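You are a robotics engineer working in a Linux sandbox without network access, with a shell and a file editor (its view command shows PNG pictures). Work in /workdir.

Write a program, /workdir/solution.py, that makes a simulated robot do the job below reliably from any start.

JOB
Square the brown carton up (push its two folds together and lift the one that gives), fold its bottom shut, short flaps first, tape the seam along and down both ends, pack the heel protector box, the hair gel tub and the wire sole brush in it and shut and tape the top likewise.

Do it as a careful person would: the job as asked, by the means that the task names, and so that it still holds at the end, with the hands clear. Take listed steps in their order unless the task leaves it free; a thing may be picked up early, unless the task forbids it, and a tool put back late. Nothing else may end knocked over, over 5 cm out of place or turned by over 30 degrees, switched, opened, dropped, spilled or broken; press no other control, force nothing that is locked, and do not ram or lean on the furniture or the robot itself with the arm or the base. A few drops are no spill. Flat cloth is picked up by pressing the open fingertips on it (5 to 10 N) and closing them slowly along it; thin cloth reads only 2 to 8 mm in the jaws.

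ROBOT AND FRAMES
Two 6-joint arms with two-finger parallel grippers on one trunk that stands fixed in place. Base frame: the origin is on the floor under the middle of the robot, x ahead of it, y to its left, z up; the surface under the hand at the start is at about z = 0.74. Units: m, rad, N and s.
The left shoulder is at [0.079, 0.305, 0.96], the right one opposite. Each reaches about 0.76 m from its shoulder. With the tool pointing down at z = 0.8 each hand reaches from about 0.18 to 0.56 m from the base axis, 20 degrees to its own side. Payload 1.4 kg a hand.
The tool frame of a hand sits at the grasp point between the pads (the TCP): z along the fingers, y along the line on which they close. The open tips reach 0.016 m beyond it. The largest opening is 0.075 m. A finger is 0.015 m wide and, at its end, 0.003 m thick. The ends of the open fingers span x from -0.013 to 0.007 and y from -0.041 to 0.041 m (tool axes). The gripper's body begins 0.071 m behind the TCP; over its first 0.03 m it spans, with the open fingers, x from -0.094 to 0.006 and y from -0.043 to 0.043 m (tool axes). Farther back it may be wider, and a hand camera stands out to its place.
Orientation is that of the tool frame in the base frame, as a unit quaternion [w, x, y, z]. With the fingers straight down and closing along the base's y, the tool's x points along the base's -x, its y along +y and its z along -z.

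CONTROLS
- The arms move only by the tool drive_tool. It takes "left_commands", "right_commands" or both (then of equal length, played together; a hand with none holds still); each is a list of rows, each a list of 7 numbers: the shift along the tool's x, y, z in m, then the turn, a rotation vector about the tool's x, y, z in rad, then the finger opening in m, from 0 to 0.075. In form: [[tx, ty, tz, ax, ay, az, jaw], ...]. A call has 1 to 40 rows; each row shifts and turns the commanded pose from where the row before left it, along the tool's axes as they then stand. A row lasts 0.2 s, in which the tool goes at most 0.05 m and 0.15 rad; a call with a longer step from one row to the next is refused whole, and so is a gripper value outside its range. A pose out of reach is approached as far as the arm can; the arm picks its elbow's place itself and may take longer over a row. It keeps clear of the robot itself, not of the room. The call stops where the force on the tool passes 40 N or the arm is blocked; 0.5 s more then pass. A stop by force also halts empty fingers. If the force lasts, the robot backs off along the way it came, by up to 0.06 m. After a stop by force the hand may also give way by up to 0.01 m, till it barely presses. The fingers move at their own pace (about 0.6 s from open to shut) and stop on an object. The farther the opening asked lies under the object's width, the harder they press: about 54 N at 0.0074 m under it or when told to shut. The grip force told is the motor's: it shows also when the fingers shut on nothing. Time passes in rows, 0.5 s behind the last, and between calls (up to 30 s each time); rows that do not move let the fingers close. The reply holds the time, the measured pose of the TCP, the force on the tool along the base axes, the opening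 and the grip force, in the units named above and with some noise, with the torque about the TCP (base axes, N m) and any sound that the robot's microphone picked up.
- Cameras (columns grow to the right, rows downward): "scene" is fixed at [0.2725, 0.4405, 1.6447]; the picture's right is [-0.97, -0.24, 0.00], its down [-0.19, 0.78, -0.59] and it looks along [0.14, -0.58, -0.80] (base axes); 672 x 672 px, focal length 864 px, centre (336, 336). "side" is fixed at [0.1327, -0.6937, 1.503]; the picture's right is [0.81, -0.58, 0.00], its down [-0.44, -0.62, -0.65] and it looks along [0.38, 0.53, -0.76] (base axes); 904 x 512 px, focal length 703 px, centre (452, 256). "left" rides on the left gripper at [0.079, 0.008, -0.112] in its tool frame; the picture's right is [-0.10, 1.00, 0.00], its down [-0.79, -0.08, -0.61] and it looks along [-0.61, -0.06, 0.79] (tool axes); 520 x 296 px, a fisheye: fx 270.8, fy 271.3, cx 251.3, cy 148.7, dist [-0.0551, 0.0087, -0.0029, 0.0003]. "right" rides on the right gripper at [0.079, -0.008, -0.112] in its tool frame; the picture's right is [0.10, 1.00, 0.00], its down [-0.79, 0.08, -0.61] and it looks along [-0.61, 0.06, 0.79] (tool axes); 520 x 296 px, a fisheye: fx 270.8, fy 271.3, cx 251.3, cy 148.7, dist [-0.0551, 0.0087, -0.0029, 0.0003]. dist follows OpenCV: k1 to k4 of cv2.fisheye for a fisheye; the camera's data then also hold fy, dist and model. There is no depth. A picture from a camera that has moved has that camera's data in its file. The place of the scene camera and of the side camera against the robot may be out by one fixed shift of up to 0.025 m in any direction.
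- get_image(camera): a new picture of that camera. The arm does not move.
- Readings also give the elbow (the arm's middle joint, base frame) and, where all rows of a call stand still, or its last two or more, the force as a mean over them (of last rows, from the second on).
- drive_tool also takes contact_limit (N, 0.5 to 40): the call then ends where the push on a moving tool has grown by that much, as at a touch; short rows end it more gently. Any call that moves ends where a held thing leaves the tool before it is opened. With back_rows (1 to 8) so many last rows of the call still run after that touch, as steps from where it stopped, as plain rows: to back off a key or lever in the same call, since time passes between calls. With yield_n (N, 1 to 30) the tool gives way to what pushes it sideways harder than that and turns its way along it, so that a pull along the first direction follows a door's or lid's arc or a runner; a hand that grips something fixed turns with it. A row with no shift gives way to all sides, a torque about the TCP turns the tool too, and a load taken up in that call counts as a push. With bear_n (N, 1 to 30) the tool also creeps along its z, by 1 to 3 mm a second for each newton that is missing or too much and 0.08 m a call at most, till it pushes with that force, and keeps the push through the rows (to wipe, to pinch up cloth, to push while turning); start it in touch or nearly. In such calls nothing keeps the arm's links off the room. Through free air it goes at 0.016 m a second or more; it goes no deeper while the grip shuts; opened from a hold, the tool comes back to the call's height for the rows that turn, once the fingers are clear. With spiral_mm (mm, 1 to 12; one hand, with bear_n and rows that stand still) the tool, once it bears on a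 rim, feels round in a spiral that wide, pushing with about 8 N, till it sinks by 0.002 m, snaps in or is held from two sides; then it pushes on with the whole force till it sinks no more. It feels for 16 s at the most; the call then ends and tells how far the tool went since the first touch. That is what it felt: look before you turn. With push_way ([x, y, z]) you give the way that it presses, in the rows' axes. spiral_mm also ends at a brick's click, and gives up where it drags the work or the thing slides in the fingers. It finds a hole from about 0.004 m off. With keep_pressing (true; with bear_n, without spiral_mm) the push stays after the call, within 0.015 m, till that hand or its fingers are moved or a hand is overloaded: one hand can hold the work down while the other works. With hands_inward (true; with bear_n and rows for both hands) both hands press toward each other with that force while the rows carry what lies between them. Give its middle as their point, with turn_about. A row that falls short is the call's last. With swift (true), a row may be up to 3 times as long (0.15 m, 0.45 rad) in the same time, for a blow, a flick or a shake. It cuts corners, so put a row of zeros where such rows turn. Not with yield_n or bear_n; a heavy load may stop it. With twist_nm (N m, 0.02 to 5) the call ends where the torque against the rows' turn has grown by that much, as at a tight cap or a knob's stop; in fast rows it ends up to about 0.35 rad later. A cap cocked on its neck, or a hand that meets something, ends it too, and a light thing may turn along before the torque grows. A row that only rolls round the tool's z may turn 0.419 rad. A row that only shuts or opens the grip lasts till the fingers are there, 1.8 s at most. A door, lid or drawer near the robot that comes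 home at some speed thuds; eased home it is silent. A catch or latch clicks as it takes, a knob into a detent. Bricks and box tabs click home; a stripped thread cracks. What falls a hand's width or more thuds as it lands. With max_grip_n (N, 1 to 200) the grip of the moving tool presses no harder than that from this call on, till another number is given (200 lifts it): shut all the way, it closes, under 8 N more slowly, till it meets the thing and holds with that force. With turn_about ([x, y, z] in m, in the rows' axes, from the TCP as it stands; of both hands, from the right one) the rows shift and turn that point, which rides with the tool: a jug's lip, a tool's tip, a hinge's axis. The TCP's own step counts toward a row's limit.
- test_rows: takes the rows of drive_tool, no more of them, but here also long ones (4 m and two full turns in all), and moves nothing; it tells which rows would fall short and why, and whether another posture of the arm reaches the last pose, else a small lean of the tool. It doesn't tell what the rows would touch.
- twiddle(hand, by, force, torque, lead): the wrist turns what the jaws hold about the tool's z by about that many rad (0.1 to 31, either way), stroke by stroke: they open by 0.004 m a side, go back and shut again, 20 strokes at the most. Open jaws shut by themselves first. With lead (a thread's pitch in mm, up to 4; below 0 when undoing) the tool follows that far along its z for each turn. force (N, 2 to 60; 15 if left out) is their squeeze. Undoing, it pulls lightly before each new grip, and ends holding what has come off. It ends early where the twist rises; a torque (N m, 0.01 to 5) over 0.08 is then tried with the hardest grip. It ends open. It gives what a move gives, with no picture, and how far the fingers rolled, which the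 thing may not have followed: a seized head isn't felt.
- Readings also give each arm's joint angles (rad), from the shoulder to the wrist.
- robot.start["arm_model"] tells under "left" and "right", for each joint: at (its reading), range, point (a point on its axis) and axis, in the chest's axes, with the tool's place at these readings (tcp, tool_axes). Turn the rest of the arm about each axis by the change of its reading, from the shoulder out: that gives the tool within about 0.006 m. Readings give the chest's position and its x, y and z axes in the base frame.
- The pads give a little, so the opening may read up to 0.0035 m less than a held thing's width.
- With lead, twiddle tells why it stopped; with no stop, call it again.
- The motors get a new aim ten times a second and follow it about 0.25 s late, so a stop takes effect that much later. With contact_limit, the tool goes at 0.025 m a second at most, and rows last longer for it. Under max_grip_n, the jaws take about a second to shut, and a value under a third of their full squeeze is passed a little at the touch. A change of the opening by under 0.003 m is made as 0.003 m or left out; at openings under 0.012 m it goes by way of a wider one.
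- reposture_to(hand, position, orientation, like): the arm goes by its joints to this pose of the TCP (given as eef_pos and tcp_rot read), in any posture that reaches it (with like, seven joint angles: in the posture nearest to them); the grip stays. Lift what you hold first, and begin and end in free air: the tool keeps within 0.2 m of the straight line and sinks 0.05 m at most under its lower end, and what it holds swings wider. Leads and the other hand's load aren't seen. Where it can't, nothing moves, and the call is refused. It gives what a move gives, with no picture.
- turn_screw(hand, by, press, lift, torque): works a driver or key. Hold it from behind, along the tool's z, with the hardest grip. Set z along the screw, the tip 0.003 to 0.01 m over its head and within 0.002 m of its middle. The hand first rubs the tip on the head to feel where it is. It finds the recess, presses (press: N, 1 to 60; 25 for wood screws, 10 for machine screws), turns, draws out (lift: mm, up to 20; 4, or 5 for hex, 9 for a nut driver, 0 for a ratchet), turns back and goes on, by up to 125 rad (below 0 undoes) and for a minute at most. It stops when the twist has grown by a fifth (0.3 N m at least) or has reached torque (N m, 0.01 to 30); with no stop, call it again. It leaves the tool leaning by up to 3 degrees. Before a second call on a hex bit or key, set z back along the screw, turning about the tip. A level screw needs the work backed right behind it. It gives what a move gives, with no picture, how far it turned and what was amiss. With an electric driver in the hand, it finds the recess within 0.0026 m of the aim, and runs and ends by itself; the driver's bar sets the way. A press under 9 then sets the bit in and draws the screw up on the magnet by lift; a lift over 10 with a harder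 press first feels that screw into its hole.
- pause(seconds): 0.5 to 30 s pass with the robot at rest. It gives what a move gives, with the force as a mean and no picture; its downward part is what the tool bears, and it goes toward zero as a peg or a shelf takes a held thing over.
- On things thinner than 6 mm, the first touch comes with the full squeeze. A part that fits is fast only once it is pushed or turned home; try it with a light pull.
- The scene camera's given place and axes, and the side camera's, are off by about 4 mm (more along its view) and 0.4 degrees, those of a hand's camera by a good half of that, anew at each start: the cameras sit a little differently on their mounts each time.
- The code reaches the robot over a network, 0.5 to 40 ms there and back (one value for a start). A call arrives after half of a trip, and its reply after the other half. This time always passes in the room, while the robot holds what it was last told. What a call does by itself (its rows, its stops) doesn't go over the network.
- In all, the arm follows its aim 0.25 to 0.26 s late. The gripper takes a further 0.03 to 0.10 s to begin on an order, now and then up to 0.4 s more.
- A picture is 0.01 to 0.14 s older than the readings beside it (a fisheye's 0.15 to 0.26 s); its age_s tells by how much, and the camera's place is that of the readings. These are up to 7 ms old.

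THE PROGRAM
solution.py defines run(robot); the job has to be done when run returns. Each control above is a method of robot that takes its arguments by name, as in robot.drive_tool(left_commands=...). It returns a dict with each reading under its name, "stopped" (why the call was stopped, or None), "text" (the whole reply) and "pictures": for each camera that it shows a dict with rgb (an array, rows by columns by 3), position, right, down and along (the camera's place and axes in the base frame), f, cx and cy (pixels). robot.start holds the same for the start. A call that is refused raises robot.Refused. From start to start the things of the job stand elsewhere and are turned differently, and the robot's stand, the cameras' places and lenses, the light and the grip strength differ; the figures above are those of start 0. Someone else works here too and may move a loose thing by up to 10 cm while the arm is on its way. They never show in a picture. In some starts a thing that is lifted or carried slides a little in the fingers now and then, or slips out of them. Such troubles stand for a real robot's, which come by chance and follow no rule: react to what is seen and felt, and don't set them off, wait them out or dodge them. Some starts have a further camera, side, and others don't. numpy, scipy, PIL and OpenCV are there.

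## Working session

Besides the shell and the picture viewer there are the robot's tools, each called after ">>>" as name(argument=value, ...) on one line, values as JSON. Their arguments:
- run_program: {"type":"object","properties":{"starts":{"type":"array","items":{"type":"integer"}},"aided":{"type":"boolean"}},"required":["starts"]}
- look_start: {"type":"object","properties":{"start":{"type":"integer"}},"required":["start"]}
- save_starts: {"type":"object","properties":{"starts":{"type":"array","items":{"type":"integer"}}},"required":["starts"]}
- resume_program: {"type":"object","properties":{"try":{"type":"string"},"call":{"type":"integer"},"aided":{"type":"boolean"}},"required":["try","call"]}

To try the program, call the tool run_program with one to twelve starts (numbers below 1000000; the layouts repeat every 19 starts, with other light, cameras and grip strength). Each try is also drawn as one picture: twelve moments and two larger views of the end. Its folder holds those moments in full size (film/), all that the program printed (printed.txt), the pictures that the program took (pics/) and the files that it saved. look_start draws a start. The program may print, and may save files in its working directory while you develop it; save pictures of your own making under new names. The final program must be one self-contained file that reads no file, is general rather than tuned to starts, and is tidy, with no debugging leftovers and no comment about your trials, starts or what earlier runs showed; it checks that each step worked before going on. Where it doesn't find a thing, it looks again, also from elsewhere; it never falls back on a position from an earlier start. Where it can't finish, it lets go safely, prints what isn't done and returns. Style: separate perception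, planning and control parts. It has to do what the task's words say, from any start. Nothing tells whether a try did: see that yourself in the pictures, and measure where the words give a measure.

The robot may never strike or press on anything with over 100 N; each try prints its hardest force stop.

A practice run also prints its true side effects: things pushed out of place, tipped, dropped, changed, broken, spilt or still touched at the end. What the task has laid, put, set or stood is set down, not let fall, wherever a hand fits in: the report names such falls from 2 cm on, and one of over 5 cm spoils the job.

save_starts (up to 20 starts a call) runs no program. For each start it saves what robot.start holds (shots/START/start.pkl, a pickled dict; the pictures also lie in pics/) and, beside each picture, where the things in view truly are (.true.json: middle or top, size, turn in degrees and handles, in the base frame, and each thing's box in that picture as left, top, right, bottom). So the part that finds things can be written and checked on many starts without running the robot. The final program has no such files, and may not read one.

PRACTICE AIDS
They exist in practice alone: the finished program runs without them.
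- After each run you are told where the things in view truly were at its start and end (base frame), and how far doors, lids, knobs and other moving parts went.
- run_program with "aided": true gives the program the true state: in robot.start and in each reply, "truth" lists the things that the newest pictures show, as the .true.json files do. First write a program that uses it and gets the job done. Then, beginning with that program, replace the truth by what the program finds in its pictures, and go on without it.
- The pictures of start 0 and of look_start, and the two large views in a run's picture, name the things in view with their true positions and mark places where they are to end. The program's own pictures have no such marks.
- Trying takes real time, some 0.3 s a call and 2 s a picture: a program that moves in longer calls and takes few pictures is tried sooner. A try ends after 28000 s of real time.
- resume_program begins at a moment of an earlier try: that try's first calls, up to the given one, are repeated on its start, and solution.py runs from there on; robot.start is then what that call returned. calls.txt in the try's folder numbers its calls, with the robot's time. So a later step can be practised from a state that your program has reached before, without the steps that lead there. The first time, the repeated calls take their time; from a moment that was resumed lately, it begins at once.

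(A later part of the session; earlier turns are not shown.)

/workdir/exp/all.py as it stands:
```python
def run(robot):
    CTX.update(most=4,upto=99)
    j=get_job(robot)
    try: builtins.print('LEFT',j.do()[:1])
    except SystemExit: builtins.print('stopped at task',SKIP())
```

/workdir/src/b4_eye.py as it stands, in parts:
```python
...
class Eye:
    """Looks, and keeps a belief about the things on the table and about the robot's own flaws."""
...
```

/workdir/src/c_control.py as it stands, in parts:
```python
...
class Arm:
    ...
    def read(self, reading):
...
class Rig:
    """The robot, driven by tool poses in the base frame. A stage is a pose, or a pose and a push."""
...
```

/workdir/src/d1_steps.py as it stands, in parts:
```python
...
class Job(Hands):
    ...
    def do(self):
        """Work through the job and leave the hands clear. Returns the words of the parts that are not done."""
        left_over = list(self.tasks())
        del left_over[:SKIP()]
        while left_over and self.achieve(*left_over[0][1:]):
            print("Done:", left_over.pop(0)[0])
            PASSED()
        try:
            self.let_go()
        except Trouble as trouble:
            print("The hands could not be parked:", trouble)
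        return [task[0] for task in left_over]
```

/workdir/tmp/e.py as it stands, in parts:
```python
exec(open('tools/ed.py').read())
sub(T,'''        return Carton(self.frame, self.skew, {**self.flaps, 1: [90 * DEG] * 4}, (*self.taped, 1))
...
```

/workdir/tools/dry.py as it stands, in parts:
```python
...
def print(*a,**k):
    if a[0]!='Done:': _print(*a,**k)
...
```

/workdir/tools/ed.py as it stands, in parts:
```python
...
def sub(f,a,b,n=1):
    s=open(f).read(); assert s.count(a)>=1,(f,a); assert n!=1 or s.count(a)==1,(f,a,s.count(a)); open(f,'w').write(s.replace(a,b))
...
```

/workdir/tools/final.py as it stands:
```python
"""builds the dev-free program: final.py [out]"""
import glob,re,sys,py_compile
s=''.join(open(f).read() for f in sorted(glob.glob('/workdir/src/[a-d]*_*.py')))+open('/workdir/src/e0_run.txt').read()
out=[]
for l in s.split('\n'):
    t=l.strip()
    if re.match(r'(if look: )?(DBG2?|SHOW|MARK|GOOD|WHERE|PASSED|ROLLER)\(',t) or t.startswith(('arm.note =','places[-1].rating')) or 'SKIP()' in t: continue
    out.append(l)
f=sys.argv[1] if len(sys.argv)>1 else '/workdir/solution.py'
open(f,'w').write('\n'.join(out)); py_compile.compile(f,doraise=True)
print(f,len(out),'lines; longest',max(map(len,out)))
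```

```bash
cd /workdir && cat tools/ed.py && python3 - <<'E'
exec(open('tools/ed.py').read())
sub(H,'''            except Trouble as trouble:
                print("A step did not work:", trouble)''','''            except Exception as trouble:  # a refused call or a fit that breaks down is a mishap, too
                print("A step did not work:", trouble)''')
sub(S,'''        except Trouble as trouble:
            print("The hands could not be parked:", trouble)''','''        except Exception as trouble:
            print("The hands could not be parked:", trouble)''')
open('src/e0_run.txt','w').write('''

def run(robot):
    rig = Rig(robot)
    left_over = Job(rig, Eye(rig)).do()
    print("Not done: " + "; ".join(left_over) if left_over else "The job is done.")
''')
E
cat exp/all.py; sed -n 1,246p src/dbg.py | grep -n "def WHERE" -A22; grep -n "except\|Trouble" tools/dry.py | head
```

```text
import re
def sub(f,a,b,n=1):
    s=open(f).read(); assert s.count(a)>=1,(f,a); assert n!=1 or s.count(a)==1,(f,a,s.count(a)); open(f,'w').write(s.replace(a,b))
def cut(f,start,end,new):
    """replace from the text `start` up to (not including) the text `end`"""
    s=open(f).read(); assert s.count(start)==1,(f,start,s.count(start)); i=s.index(start); j=s.index(end,i+1) if end else len(s); open(f,'w').write(s[:i]+new+s[j:])
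H='src/d0_hands.py'; C,P,S,T,EYE,SP='src/c_control.py','src/b9_plans.py','src/d1_steps.py','src/b1_things.py','src/b4_eye.py','src/b8_space.py'
def run(robot):
    CTX.update(most=4,upto=99)
    j=get_job(robot)
    try: builtins.print('LEFT',j.do()[:1])
    except SystemExit: builtins.print('stopped at task',SKIP())
224:def WHERE(e):
225-    import traceback
226-    print('   @t%s'%CTX['rig'].reply['time_s'],'>'.join(f.name for f in traceback.extract_tb(e.__traceback__) if f.name not in ('achieve','<lambda>','in_place')),'' if not isinstance(e,OutOfReach) else e)
227-    MEM['woes']=MEM.get('woes',0)+1; CTX['woes']=CTX.get('woes',0)+1
228-    if CTX['woes']>CTX.get('most',99): raise SystemExit
229-def SHOW(tag):
230-    rig=CTX['rig']; th=things(rig.reply)
231-    c=true_carton(th); old=CTX['eye'].carton
232-    if c is not None and old is not None: c=named_like(c,CTX.get('R',old.frame[:3,:3])); CTX['R']=c.frame[:3,:3]
233-    print(f'[{tag}]',cs(c).replace('z(0 0 100)','').replace('-0 ','0 ').replace('-0)','0)').replace('z(0 0 100)','').split(' -(')[0] if c else '?')
234-def get_job(robot):
235-    rig=get_rig(robot); eye=DevEye(rig); j=Job(rig,eye); CTX.update(rig=rig,eye=eye,job=j); j.__dict__.update(MEM.get('job',{}))
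236-    if 'eye' in MEM: eye.look()
237-    return j
238-def ROLLER():
239-    R=CTX['rig'].right; c=CTX['eye'].carton
240-    print(I((apply(R.pose,R.point)-apply(R.aim,R.point))@c.frame[:3,:3],1000)+I(R.force@c.frame[:3,:3]),end=' ')
241-def GOOD(g):
242-    t=CTX['eye'].th.get(g.name); c=CTX['eye'].carton
243-    print('   good',(I(apply(inverse(c.frame),t['centre'])+Z*(0.0446-g.size[2]/2),1000),round(wrap(t['yaw']*DEG-yaw_of(c.frame))/DEG),t.get('tilt')) if t else '?')
244-V2=[0]
245-def DBG2(*a):
246-    if V2[0]: print('   ',*a)
77:    except Trouble as e: print('TROUBLE',e,[f.name for f in traceback.extract_tb(e.__traceback__)][2:])
78:    except SystemExit: print('GIVEN UP')
79:    except KeyError as e: print('missing',e)
```

```bash
cd /workdir && python3 - <<'E'
exec(open('tools/ed.py').read())
sub('src/dbg.py',"""'' if not isinstance(e,OutOfReach) else e)""","""'' if not isinstance(e,OutOfReach) else e)
    if not isinstance(e,Trouble): print('BUG',traceback.format_exc())""")
E
python3 tools/final.py && cp solution.py tmp/final_v1.py && grep -n "DBG\|SHOW\|CTX\|MARK" solution.py | head
```

```text
/workdir/solution.py 2890 lines; longest 153
```

>>> run_program(starts=[83,49])

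```text
start 83: the program ran to its end; ended at 916 s after 805 calls; force stops 0; side effects: none; picture: runs/111_start83/film.png
truly, at the start (base frame, m): brown carton middle [0.346, -0.212, 0.742], turned -65.0 degrees; heel protector box middle [0.439, 0.009, 0.764], turned 12.0 degrees; brown carton inside top [0.307, -0.23, 0.808], turned -65.0 degrees; hair gel tub middle [0.363, 0.072, 0.766], turned 9.0 degrees; wire sole brush middle [0.389, 0.157, 0.761], turned 6.0 degrees; brown carton back wall middle [0.401, -0.33, 0.75], turned to 178.0 degrees (shut 90.0, open 0.0); brown carton left wall middle [0.331, -0.181, 0.748], turned to 2.0 degrees (shut 90.0, open 0.0); brown carton back bottom flap middle [0.327, -0.365, 0.75], turned to 0.0 degrees (shut 90.0, open 0.0); brown carton front bottom flap middle [0.272, -0.247, 0.742], turned to 0.0 degrees (shut 90.0, open 0.0); brown carton left bottom flap middle [0.261, -0.213, 0.748], turned to 0.0 degrees (shut 90.0, open 0.0); brown carton back top flap middle [0.474, -0.296, 0.75], turned to 0.0 degrees (shut 90.0, open 0.0); brown carton right wall middle [0.416, -0.362, 0.744], turned to 2.0 degrees (shut 90.0, open 0.0); brown carton front top flap middle [0.419, -0.178, 0.742], turned to 0.0 degrees (shut 90.0, open 0.0); brown carton left top flap middle [0.401, -0.148, 0.748], turned to 0.0 degrees (shut 90.0, open 0.0); brown carton right bottom flap middle [0.346, -0.395, 0.744], turned to -0.0 degrees (shut 90.0, open 0.0); red tape gun middle [0.379, -0.569, 0.769], turned -11.0 degrees
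truly, at the end (base frame, m): brown carton middle [0.527, -0.208, 0.792], turned -60.0 degrees; heel protector box middle [0.457, -0.232, 0.762], turned 119.0 degrees; hair gel tub middle [0.491, -0.302, 0.766], turned -27.0 degrees; wire sole brush middle [0.389, 0.157, 0.761], turned 6.0 degrees; red tape gun middle [0.395, -0.666, 0.769], turned 25.0 degrees; brown carton back top flap middle [0.41, -0.275, 0.871], turned to 0.4 degrees (shut 90.0, open 0.0); brown carton right top flap middle [0.519, -0.331, 0.868], turned to -0.9 degrees (shut 90.0, open 0.0); brown carton back wall middle [0.411, -0.275, 0.79], turned to 90.2 degrees (shut 90.0, open 0.0); goods board middle [0.403, 0.076, 0.744], turned 9.0 degrees; brown carton right wall middle [0.519, -0.33, 0.791], turned to 89.8 degrees (shut 90.0, open 0.0); brown carton right bottom flap middle [0.503, -0.301, 0.746], turned to 89.6 degrees (shut 90.0, open 0.0); brown carton left top flap middle [0.418, -0.154, 0.868], turned to 1.0 degrees (shut 90.0, open 0.0); brown carton front top flap middle [0.53, -0.207, 0.873], turned to -7.7 degrees (shut 90.0, open 0.0)
truly, parts that move: brown carton back wall turns from 90 (shut) to 0 (open) degrees: 178 at the start, 45 to 178 on the way, 90.2 at the end; brown carton left wall turns from 90 (shut) to 0 (open) degrees: 2 at the start, 2 to 135 on the way, 89.8 at the end; brown carton back bottom flap turns from 90 (shut) to 0 (open) degrees: 0 at the start, -20.4 to 90.4 on the way, 89.7 at the end; brown carton front bottom flap turns from 90 (shut) to 0 (open) degrees: 0 at the start, -0.7 to 90.4 on the way, 89.7 at the end; brown carton left bottom flap turns from 90 (shut) to 0 (open) degrees: 0 at the start, -23.6 to 157.7 on the way, 89.6 at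 the end; brown carton back top flap turns from 90 (shut) to 0 (open) degrees: 0 at the start, -0.2 to 1 on the way, 0.4 at the end; brown carton right wall turns from 90 (shut) to 0 (open) degrees: 2 at the start, 2 to 135 on the way, 89.8 at the end; brown carton front top flap turns from 90 (shut) to 0 (open) degrees: 0 at the start, -15.7 to 3.3 on the way, -7.7 at the end
Done: finding the things
Done: laying the tape gun ready
Done: squaring the carton up
Done: shutting and taping the bottom
Done: turning the carton over
Done: packing the heel protector box
Done: packing the hair gel tub
The carton has to stand elsewhere: no hand can take the wire sole brush
The carton has to stand elsewhere: no hand can take the wire sole brush
The carton has to stand elsewhere: no hand can take the wire sole brush
The carton has to stand elsewhere: no hand can take the wire sole brush
The carton has to stand elsewhere: no hand can take the wire sole brush
The carton has to stand elsewhere: no hand can take the wire sole brush
The carton has to stand elsewhere: no hand can take the wire sole brush
The carton has to stand elsewhere: no hand can take the wire sole brush
The carton has to stand elsewhere: no hand can take the wire sole brush
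Not done: packing the wire sole brush; shutting and taping the top; putting the tape gun back

start 49: the program ran to its end; ended at 993 s after 912 calls; force stops 0; side effects: none; picture: runs/111_start49/film.png
truly, at the start (base frame, m): brown carton middle [0.448, -0.204, 0.742], turned -82.0 degrees; heel protector box middle [0.532, 0.171, 0.764], turned 146.0 degrees; brown carton inside top [0.407, -0.21, 0.808], turned -82.0 degrees; hair gel tub middle [0.538, 0.072, 0.766], turned 143.0 degrees; wire sole brush middle [0.459, 0.034, 0.761], turned 140.0 degrees; brown carton left bottom flap middle [0.367, -0.18, 0.748], turned to 0.0 degrees (shut 90.0, open 0.0); brown carton front bottom flap middle [0.368, -0.215, 0.742], turned to 0.0 degrees (shut 90.0, open 0.0); brown carton left wall middle [0.443, -0.169, 0.748], turned to 2.0 degrees (shut 90.0, open 0.0); brown carton back bottom flap middle [0.386, -0.344, 0.75], turned to 0.0 degrees (shut 90.0, open 0.0); brown carton left top flap middle [0.52, -0.158, 0.748], turned to 0.0 degrees (shut 90.0, open 0.0); brown carton back wall middle [0.466, -0.333, 0.75], turned to 178.0 degrees (shut 90.0, open 0.0); brown carton front top flap middle [0.529, -0.193, 0.742], turned to 0.0 degrees (shut 90.0, open 0.0); brown carton right wall middle [0.471, -0.368, 0.744], turned to 2.0 degrees (shut 90.0, open 0.0); brown carton back top flap middle [0.547, -0.321, 0.75], turned to 0.0 degrees (shut 90.0, open 0.0); goods board middle [0.508, 0.099, 0.744], turned 143.0 degrees
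truly, at the end (base frame, m): brown carton middle [0.536, -0.191, 0.79], turned -53.0 degrees; red tape gun middle [0.511, -0.565, 0.769], turned -23.0 degrees; brown carton back wall middle [0.429, -0.271, 0.79], turned to 90.2 degrees (shut 90.0, open 0.0); brown carton back top flap middle [0.456, -0.252, 0.838], turned to 90.0 degrees (shut 90.0, open 0.0); brown carton right top flap middle [0.524, -0.287, 0.834], turned to 89.7 degrees (shut 90.0, open 0.0); goods board middle [0.509, 0.099, 0.744], turned 143.0 degrees; brown carton right wall middle [0.543, -0.313, 0.79], turned to 89.8 degrees (shut 90.0, open 0.0); brown carton left top flap middle [0.442, -0.176, 0.834], turned to 89.7 degrees (shut 90.0, open 0.0); brown carton front top flap middle [0.51, -0.211, 0.838], turned to 90.0 degrees (shut 90.0, open 0.0)
truly, parts that move: brown carton left bottom flap turns from 90 (shut) to 0 (open) degrees: 0 at the start, -23.3 to 158.4 on the way, 89.6 at the end; brown carton front bottom flap turns from 90 (shut) to 0 (open) degrees: 0 at the start, -0.2 to 90.4 on the way, 89.9 at the end; brown carton left wall turns from 90 (shut) to 0 (open) degrees: 2 at the start, 2 to 135 on the way, 89.8 at the end; brown carton back bottom flap turns from 90 (shut) to 0 (open) degrees: 0 at the start, -19.7 to 90.4 on the way, 90 at the end; brown carton left top flap turns from 90 (shut) to 0 (open) degrees: 0 at the start, -23.7 to 158.7 on the way, 89.7 at the end; brown carton back wall turns from 90 (shut) to 0 (open) degrees: 178 at the start, 45 to 178 on the way, 90.2 at the end; brown carton front top flap turns from 90 (shut) to 0 (open) degrees: 0 at the start, -15.4 to 90.1 on the way, 90 at the end; brown carton right wall turns from 90 (shut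) to 0 (open) degrees: 2 at the start, 2 to 135 on the way, 89.8 at the end
Done: finding the things
Done: laying the tape gun ready
Done: squaring the carton up
A step did not work: the long flaps are not held down
Done: shutting and taping the bottom
A step did not work: the left arm has no free way
Done: turning the carton over
Done: packing the heel protector box
Done: packing the hair gel tub
Done: packing the wire sole brush
Done: shutting and taping the top
Done: putting the tape gun back
The job is done.
```

```bash
cd /workdir && ls runs/111_start83 runs/111_start83/pics | head -30 && cat src/b9_plans.py | sed -n 1,330p
```

```text
runs/111_start83:
calls.txt
film
film.png
pics
printed.txt
solution.py

runs/111_start83/pics:
000_left.json
000_left.png
000_right.json
000_right.png
000_scene.json
000_scene.png
000_side.json
000_side.png
005_scene.json
005_scene.png
006_side.json
006_side.png
009_scene.json
009_scene.png
010_side.json
010_side.png
011_left.json
011_left.png
012_right.json
012_right.png
016_scene.json


# =============================================================================
# Planning: how to hold the hand
# =============================================================================

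def spread_turns():
    """Tool axes spread evenly over all ways in which the fingers point down or level."""
    out = []
    for slant in np.arange(0, 100, 9) * DEG:
        for heading in np.linspace(0, 2 * math.pi, max(1, round(36 * math.sin(slant))), endpoint=False):
            lean = rot(vec(math.sin(heading), -math.cos(heading), 0) * slant)
            out += [lean @ hand(roll) for roll in np.arange(-180, 180, 15) * DEG]
    return np.array(out)


TURNS = spread_turns()
TIP = vec(-0.003, 0, 0.016)  # the middle of the ends of the fingers
CAMERA = vec(0.079, 0, -0.112)
OPEN, SHUT, PINCH_JAW = 0.075, 0.0, 0.05
ALL = object()


def turns_about(y, slants=np.arange(-90, 91, 5) * DEG):
    """Tool axes for fingers that close along a level line, either way round."""
    return np.concatenate([rot(np.outer(slants, y)) @ axes(-Z, y * sign) for sign in (1, -1)])


def touching(point, normal, turns, jaw=0.0):
    """Tool poses whose fingertips just touch a face over one of its points."""
    proud = np.abs(normal @ turns)[..., :2] @ vec(0.007, jaw / 2 + 0.003)
    return pose(point + proud[..., None] * normal - turns @ TIP, turns)


class Stage:
    """One moment of a move: the poses to choose from, the push to exert and what stands round the arm."""

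    def __init__(self, poses, space, push=np.zeros(3)):
        self.poses, self.space, self.push = poses, space, push


def choose(arm, stages, jaw, cost=0.0, least=0.0):
    """The pick among the stages' poses that leaves most reach and room, as a path; None where there is none."""
    margin = np.min([arm.kin.margin(s.poses) for s in stages], 0)
    able = np.flatnonzero((margin > 0.05) & np.isfinite(cost))
    if not len(able):
        return None
    margin = np.min([arm.margin(s.poses[able], s.push) for s in stages], 0)
    score = np.where(margin > 0.05, 3 * np.minimum(margin, 0.3), -np.inf) - np.broadcast_to(cost, len(stages[0].poses))[able]
    order = np.argsort(-score)[:2000]
    able, score, held = able[order], score[order], arm.held(jaw)
    room = np.concatenate([np.min([s.space.room(arm.body, held, *arm.give(s.poses[batch], s.push)) for s in stages], 0)
                           for batch in np.array_split(able, 1 + len(able) // 100)])
    score = np.where(room >= least, score + 75 * np.minimum(room, 0.02), -np.inf)
    best = int(score.argmax())
    arm.note = (round(float(margin[order][best]), 2), round(float(room[best]), 4), round(float(room.max()), 4))
    return [(s.poses[able[best]], s.push) for s in stages] if np.isfinite(score[best]) else None


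def around(blocks, carton=None, touched=(), claim=None, floors=()):
    """The blocks, the trunk and the carton as obstacles; fingertips may touch the table, the floors and the panels named."""
    panels = carton.panels() if carton else {}
    touched = panels if touched is ALL else touched
    return Obstacles([*blocks, *TRUNK, *(b for k, b in panels.items() if k not in touched)], claim,
                     [TABLE_TOP, *floors, *(panels[k] for k in touched)])


def clearance(carton, blocks):
    """How far the carton's panels stay from the blocks."""
    grid = np.array([(x, 0, z) for x in (-1, -0.5, 0, 0.5, 1) for z in (-1, 0, 1)])
    points = np.vstack([apply(panel.frame, grid * panel.half) for panel in carton.panels().values()])
    return Obstacles(blocks).distances(np.column_stack([points, np.zeros(len(points))])).min() if blocks else np.inf


def passes(carton, frames, blocks):
    """Whether the carton keeps clear of the blocks on its way through the frames."""
    return min(clearance(carton.moved(T), blocks) for T in frames) >= min(0.008, clearance(carton, blocks) - 0.001)


def each(choices, turns):
    """Every one of the choices with every one of the turns, as two arrays of equal length."""
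    choices = np.asarray(choices, float)
    return np.repeat(choices, len(turns), 0), np.tile(turns, (len(choices), 1, 1))


def facing(target, heading, slant, distance, askance):
    """The tool pose from which the hand's camera sees a point, clear of the fingers, at a slant from straight down."""
    turn = hand(heading + askance, slant - 21 * DEG)
    sight = hand(heading, slant)[:, 2]
    return pose(target - sight * distance - turn @ CAMERA, turn)


def plan_withdrawal(arm, space):
    """A short path that draws the hand back along its fingers, or as nearly so as reach and room allow."""
    back = -arm.pose[:3, 2]
    ways = unit(back + vec(0 * Z, Z / 2, Z, 3 * Z, Z + X, Z - X, Z + Y, Z - Y, 0.9 * Z - back))
    return choose(arm, [Stage(shifted(arm.pose, ways * far), space) for far in (0.03, 0.06)], arm.jaw, 1 - ways @ back, -1)


def plan_lookout(arm, target, blocks, claim, wall=None):
    """A pose for a close look at a point: from above, or at a slant if the point is on a wall with that normal."""
    ahead = math.atan2(*(target - arm.kin.base)[1::-1])
    heading, best = (ahead, 22 * DEG) if wall is None else (math.atan2(-wall[1], -wall[0]), 50 * DEG)
    aside, slant, distance = (a.ravel() for a in np.meshgrid(np.arange(-45, 46, 15) * DEG, best + np.arange(-12, 29, 8) * DEG, (0.33, 0.37, 0.42, 0.47)))
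    askance = np.clip(wrap(ahead - heading), -40 * DEG, 40 * DEG)
    poses = np.array([facing(target, *choice, askance) for choice in zip(heading + aside, slant, distance)])
    cost = 0.6 * np.abs(aside) + np.abs(slant - best) + 3 * np.abs(distance - 0.33 - (target[2] - TABLE))
    cost += 5 * np.maximum(poses[:, 0, 3] - 0.52, 0)
    return choose(arm, [Stage(poses, around(blocks, claim=claim))], OPEN, cost, 0.025)


# =============================================================================
# Planning: squaring the carton and moving it
# =============================================================================

SQUEEZES = np.array([(2, 8), (3, 16), (5, 20), (9, 20), (14, 20), (20, 18), (28, 16), (38, 14), (50, 11), (65, 9), (80, 8),
                     (92, 6), (102, 3)]) * (DEG, 1)  # opening of the sleeve, and the push between its folds
SQUARING_PLACE = vec(0.435, -0.195, -99 * DEG)  # x, y and yaw
OVERBEND = np.array([105, 115, 125, 135, 141]) * DEG


def amiss(frame, goal):
    """How far a frame is from a goal, turn included."""
    far, turn = gap(frame, goal)
    return far + 0.2 * turn


def slides_toward(sheet, goal):
    """Places for the lying carton that are nearer to a goal, the best first."""
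    turn = gap(sheet.frame, goal.frame)[1]
    frames = [shifted(blend(sheet.frame, goal.frame, share), (x, y, 0)) for share in np.array([1, 0.7, 0.45]) * min(1, 1 / max(turn, 1e-6))
              for x in (0, -0.025, 0.025) for y in (0, -0.025, 0.025, -0.06)]
    return [sheet.moved(T) for T in sorted(frames, key=lambda T: amiss(T, goal.frame))
            if amiss(T, goal.frame) < 0.75 * amiss(sheet.frame, goal.frame)]


def plan_slide(left, right, sheet, goal, blocks):
    """Paths for two fingertips that press on the carton, which is flat or lies taped on its side, and drag it to another place.

    The fingers stand nearly upright on it, for their outer edges do not grip.
    """
    spots = np.array([(x, 0.007, z) for x in (-0.13, -0.065, 0, 0.065, 0.13) for z in (-0.085, 0, 0.085)] if sheet.flat else
                     [(x, Carton.WIDTH / 2 + Carton.CARD, 0.028) for x in (-0.082, 0.082)])
    places = [sheet.moved(blend(sheet.frame, goal.frame, s)) for s in np.linspace(0, 1, 5)]
    if not passes(sheet, [place.frame for place in places], blocks):
        return None
    paths, pivot = {}, None
    for arm, outward in ((left, Y), (right, -Y)):
        spot, turns = each(spots, TURNS[(TURNS[:, 2, 2] < -0.75) & (np.abs(TURNS[:, 2, 1]) < 0.18)])
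        cost = 3 + 3 * turns[:, 2, 2] + 2 * np.abs(turns[:, 2, 1]) - 4 * (spot @ (sheet.frame[:3, :3] + goal.frame[:3, :3]).T) @ outward
        if pivot is not None:
            cost = np.where(np.linalg.norm(spot - pivot, axis=1) > 0.16, cost, np.inf)
        claims = [left.claim([stage], SHUT) for stage in paths[left]] if paths else [None] * 9
        moments = [(places[0], 0.035, 0), (places[0], 0, 0), *((c, 0, 8) for c in places), (goal, 0, 0), (goal, 0.035, 0)]
        paths[arm] = choose(arm, [Stage(touching(apply(c.frame, spot) + Z * h, Z, turns), around(blocks, c, ALL, claim), -Z * push)
                                  for (c, h, push), claim in zip(moments, claims)], SHUT, cost, 0.004)
        if paths[arm] is None:
            return None
        pivot = apply(inverse(sheet.frame), apply(paths[arm][1][0], TIP))
    return paths


def plan_squeeze(left, right, sheet, blocks, gauge, least=0.0):
    """Paths that push the folds together: the left fingertip stays on the table and the right one lifts its fold.

    A fold gives only if it is pushed at the height of its crease. Both hands lean outward with one finger on the table,
    so that the edge of the other finger is at that height; gauge is the opening of the right hand for this. The right
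    one goes on alone till the sleeve is bent so far over that it springs back to square, and then lets it come up.
    """
    u = sheet.frame[:3, 0]
    v = np.cross(Z, u)
    near_fold = vec(*sheet.foot[:2], TABLE + Carton.CARD) - u * Carton.LENGTH / 2
    yaws, signs = np.tile(np.arange(-24, 25, 4) * DEG, 2), np.repeat([1, -1], 13)

    def wall(opening):
        return u * math.cos(opening) + Z * math.sin(opening)

    def diagonal(opening):
        return u * Carton.LENGTH + wall(opening) * Carton.WIDTH

    def stage(edge, slant, jaw, opening, push):
        turns = rot(np.outer(yaws, Z)) @ rot(v * slant) @ axes(-Z, np.outer(signs, u))
        to_edge = TIP - np.sign(slant) * np.outer(signs, Y) * (jaw / 2 + 0.003)
        back = np.sign(slant) * np.outer(0.007 * np.abs(np.sin(yaws)), u)
        sleeve = Carton.lying(*sheet.foot, math.pi / 2 - opening)
        return Stage(pose(edge + back - (turns @ to_edge[..., None])[..., 0], turns), around(blocks, sleeve, ALL), push)

    def far_stage(opening, push, offset=0.0):
        slant = np.interp(opening, (50 * DEG, 135 * DEG), (35 * DEG, 12 * DEG))
        return stage(near_fold + diagonal(opening) + offset, slant, gauge, opening, push)

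    first, lean = SQUEEZES[0, 0] if sheet.flat else math.pi / 2 - sheet.skew, 33 * DEG
    squeezes = np.column_stack([np.maximum(SQUEEZES[:, 0], first), np.where(SQUEEZES[:, 0] < first, 4, SQUEEZES[:, 1])])
    stages = [stage(near_fold + Z * h - u * 0.016, -lean, SHUT, first, -Z * push) for h, push in ((0.04, 0), (0, 3))]
    stages += [stage(near_fold, -lean, SHUT, min(a, 85 * DEG), unit(diagonal(a)) @ u * u * push - Z * 3) for a, push in squeezes]
    near = choose(left, stages, SHUT, np.abs(yaws), least)
    stages = [far_stage(first, -Z * push * sheet.flat, Z * h + u * 0.016) for h, push in ((0.04, 0), (0, 3))]
    stages += [far_stage(a, -unit(diagonal(a)) * push - Z * 3 * (a == SQUEEZES[0, 0])) for a, push in squeezes]
    stages += [far_stage(a, -wall(a) * 6 + np.cross(wall(a), v) * 4.5) for a in OVERBEND]
    stages += [far_stage(a * DEG, -wall(a * DEG) * push, Z * h) for a, push, h in ((120, 3, 0), (105, 0, 0.004), (95, 0, 0.04))]
    far = choose(right, stages, gauge, np.abs(yaws), least)
    return None if near is None or far is None else {left: near, right: far}


def squaring_place(left, right, sheet, blocks):
    """The flat carton at the place nearest to the best one where the hands have room to square it."""
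    best = Carton.lying(*SQUARING_PLACE, sheet.skew)
    places = [Carton.lying(*(SQUARING_PLACE + vec(x, y, yaw * DEG)), sheet.skew)
              for x in (0, -0.015, 0.015, 0.03) for y in (0, 0.015, -0.015, 0.03, -0.03, -0.045) for yaw in (0, -6, 6)]
    places.sort(key=lambda place: amiss(place.frame, best.frame))
    return next((place for least in (0.01, 0.004) for place in places
                 if clearance(place, blocks) > 1.5 * least and plan_squeeze(left, right, place, blocks, 0.005, least)), best)


def pinches(offsets, span):
    """Ways to pinch a flap over its free edge that leave room for the palm, in the flap's frame, and how far along the edge each is."""
    slants = np.arange(-75, 76, 5) * DEG
    inward = np.outer(np.sin(slants), X) - np.outer(np.cos(slants), Z)
    along, turns = each(offsets, np.concatenate([axes(inward, Y), axes(inward, -Y)]))
    poses = pose(np.outer(along, X) + vec(0, Carton.CARD / 2, 0.048), turns)
    palm = apply(poses, np.linspace((-0.094, 0, -0.071), (0.006, 0, -0.071), 11))
    clear = ((palm[..., 2] > Carton.FLAP + 0.008) | (np.abs(palm[..., 0]) > span / 2 + 0.005)).all(1)
    return along[clear], poses[clear]


def at_flap(carton, side, poses, blocks, claim, push=0.0):
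    """A stage at which the fingers hold a flap, or are about to."""
    solid = [panel for key, panel in carton.panels().items() if key != (side, 1)]
    return Stage(poses, around(blocks + solid, claim=claim), -Z * push)


def closing_in(carton, side, pinch, bend):
    """Tool poses on the way to a pinch that bends a flap: back from its edge, astride of that, and where the fingers shut."""
    bent = carton.flap(side, 1, carton.flaps[1][side] + bend)
    astride = bent @ pose(Y * 0.052 * math.sin(bend)) @ pinch
    return astride @ pose(-Z * 0.05), astride, bent @ pinch


def plan_carry(arm, carton, goal, blocks, claim):
    """A path for a hand that pinches a long flap at the +z end, lifts the carton, turns it and sets it down.

    The hand cannot be held level near the table, so it comes to the flap of a lying carton at a slant and bends it up.
    """
    lying = not carton.upright
    places = [blend(carton.frame, goal, s) for s in np.linspace(0.2 * lying, 1, 7)]
    places = [shifted(T, Z * max(0.025 - carton.moved(T).height, (TABLE + 0.15 - T[2, 3]) * lying)) for T in places]
    places.append(shifted(goal, -Z * 0.003))
    if not passes(carton, places, blocks):
        return None
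    along, pinch = pinches(np.arange(-0.08, 0.081, 0.02), Carton.LENGTH)
    for side in (FAR,) if lying else (FAR, NEAR):
        stages = [at_flap(carton, side, poses, blocks, claim) for poses in closing_in(carton, side, pinch, -27 * DEG * lying)]
        for there, back in [(carton.moved(T), 0) for T in places] + [(carton.moved(places[-1]), 0.05)]:
            stages.append(at_flap(there, side, there.flap(side, 1) @ pinch @ pose(-Z * back), blocks, claim))
        path = choose(arm, stages, PINCH_JAW, 6 * np.abs(along) + 0.5 * np.abs(pinch[:, 0, 2]), 0.002)
        if path:
            return path
    return None


def pushing_frame(carton, side):
    """A frame in the middle of a wall that rises from the table: x along the table, y outward, z up."""
    wall = carton.wall(side)
    along = unit(np.cross(wall[:3, 1], Z))
    return pose(wall[:3, 3], np.column_stack([along, np.cross(Z, along), Z]))


def pushed(carton, side, aside, distance):
    """The carton after a push on a wall, so far beside the wall's middle."""
    swing = -aside / (0.0078 if carton.upright else 0.005)
    turn = swing * distance / (1 + abs(swing * aside))
    pivot = carton.frame[:3, 3] + pushing_frame(carton, side)[:3, 0] / swing
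    return carton.moved(turn_about(pivot, Z * turn) @ carton.frame)


def pushes_toward(carton, goal):
    """The pushes that bring the carton nearer to a frame, the best first."""
    spans = {side: carton.span(side) for side in (LEFT, NEAR, RIGHT)} if carton.upright else dict.fromkeys((LEFT, RIGHT), 2 * Carton.HINGE[0])
    pushes = [(side, share * span, distance) for side, span in spans.items()
              for share in (-0.37, -0.15, 0.15, 0.37) for distance in np.arange(0.015, 0.11, 0.015)]
    rated = sorted((amiss(pushed(carton, *push).frame, goal), push) for push in pushes)
    return [push for left_over, push in rated if left_over < amiss(carton.frame, goal)]


def plan_nudge(arm, carton, side, aside, distance, blocks, claim):
    """A path for a fingertip that gives such a push."""
    states = [pushed(carton, side, aside, d) for d in np.linspace(0, distance, 5)]
    if not passes(carton, [state.frame for state in states], blocks):
        return None
    stages = []
    for state, off in [(states[0], 0.025), (states[0], 0.012), *((state, 0) for state in states), (states[-1], 0.025)]:
        face = pushing_frame(state, side)
        stages.append(Stage(touching(apply(face, (aside, Carton.CARD + off, -0.01)), face[:3, 1], TURNS), around(blocks, state, [(side, 0)], claim)))
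    return choose(arm, stages, SHUT, 1 + TURNS[:, :, 2] @ pushing_frame(states[2], side)[:3, 1], 0.004)


def plan_clasp(left, right, carton, goal, blocks):
    """Paths for two hands that clasp the standing carton by its end walls and lay it on its far side.

    Only the pads grip the card, so each hand is open across a near corner, with the end of its outer pad on the wall.
    The carton is turned only part way in the air, and then rolled on over its edge.
    """
    edge = vec(0, Carton.WIDTH / 2 + Carton.CARD, -Carton.HINGE[1] - Carton.FLAP)
    landing = [shifted(goal @ turn_about(edge, X * a * DEG), -Z * 0.004) for a in (28, 19, 10, 0)]
    turning = [blend(carton.frame, landing[0], s) for s in np.linspace(0, 1, 6)]
    places = [carton.frame, *(shifted(T, Z * (TABLE + 0.018 - apply(T, edge)[2])) for T in turning), *landing]
    if not passes(carton, places, blocks):
        return None
    moments = [(places[0], 0.018, 0), (places[0], 0, 0), *((T, 0, 9) for T in places), (places[-1], 0, 0), (goal, 0.018, 0)]
    spin, sign, first, last, cant = (a.reshape(-1, 1) for a in np.meshgrid(
        np.arange(0, 360, 10) * DEG, (1, -1), *[np.array([28, 40, 52]) * DEG] * 2, np.arange(-16, 17, 8) * DEG))
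    pad = TIP - sign * Y * OPEN / 2 - np.sign(cant) * X * 0.007
    paths = {}
    for arm, side, out in ((left, LEFT, -X), (right, RIGHT, X)):
        stages = []
        for i, (T, off, push) in enumerate(moments):
            slant = sign * (last + (first - last) * np.interp(i, (3, 8), (1, 0)))
            turns = moments[min(i, 9)][0][:3, :3] @ rot(spin * out) @ axes(-out, Z) @ rot(slant * X) @ rot(cant * Y)
            spot = apply(T, out * (Carton.LENGTH / 2 + Carton.CARD + off) + vec(0, -0.037, 0.008))
            stages.append(Stage(pose(spot - (turns @ pad[..., None])[..., 0], turns),
                                around(blocks, carton.moved(T), [(side, 0)]), -T[:3, :3] @ out * push))
        paths[arm] = choose(arm, stages, OPEN, (np.abs(cant) + 0.3 * np.abs(first - last))[:, 0], 0.004)
        if paths[arm] is None:
            return None
    return paths


# =============================================================================
# Planning: shutting the flaps
# =============================================================================
```

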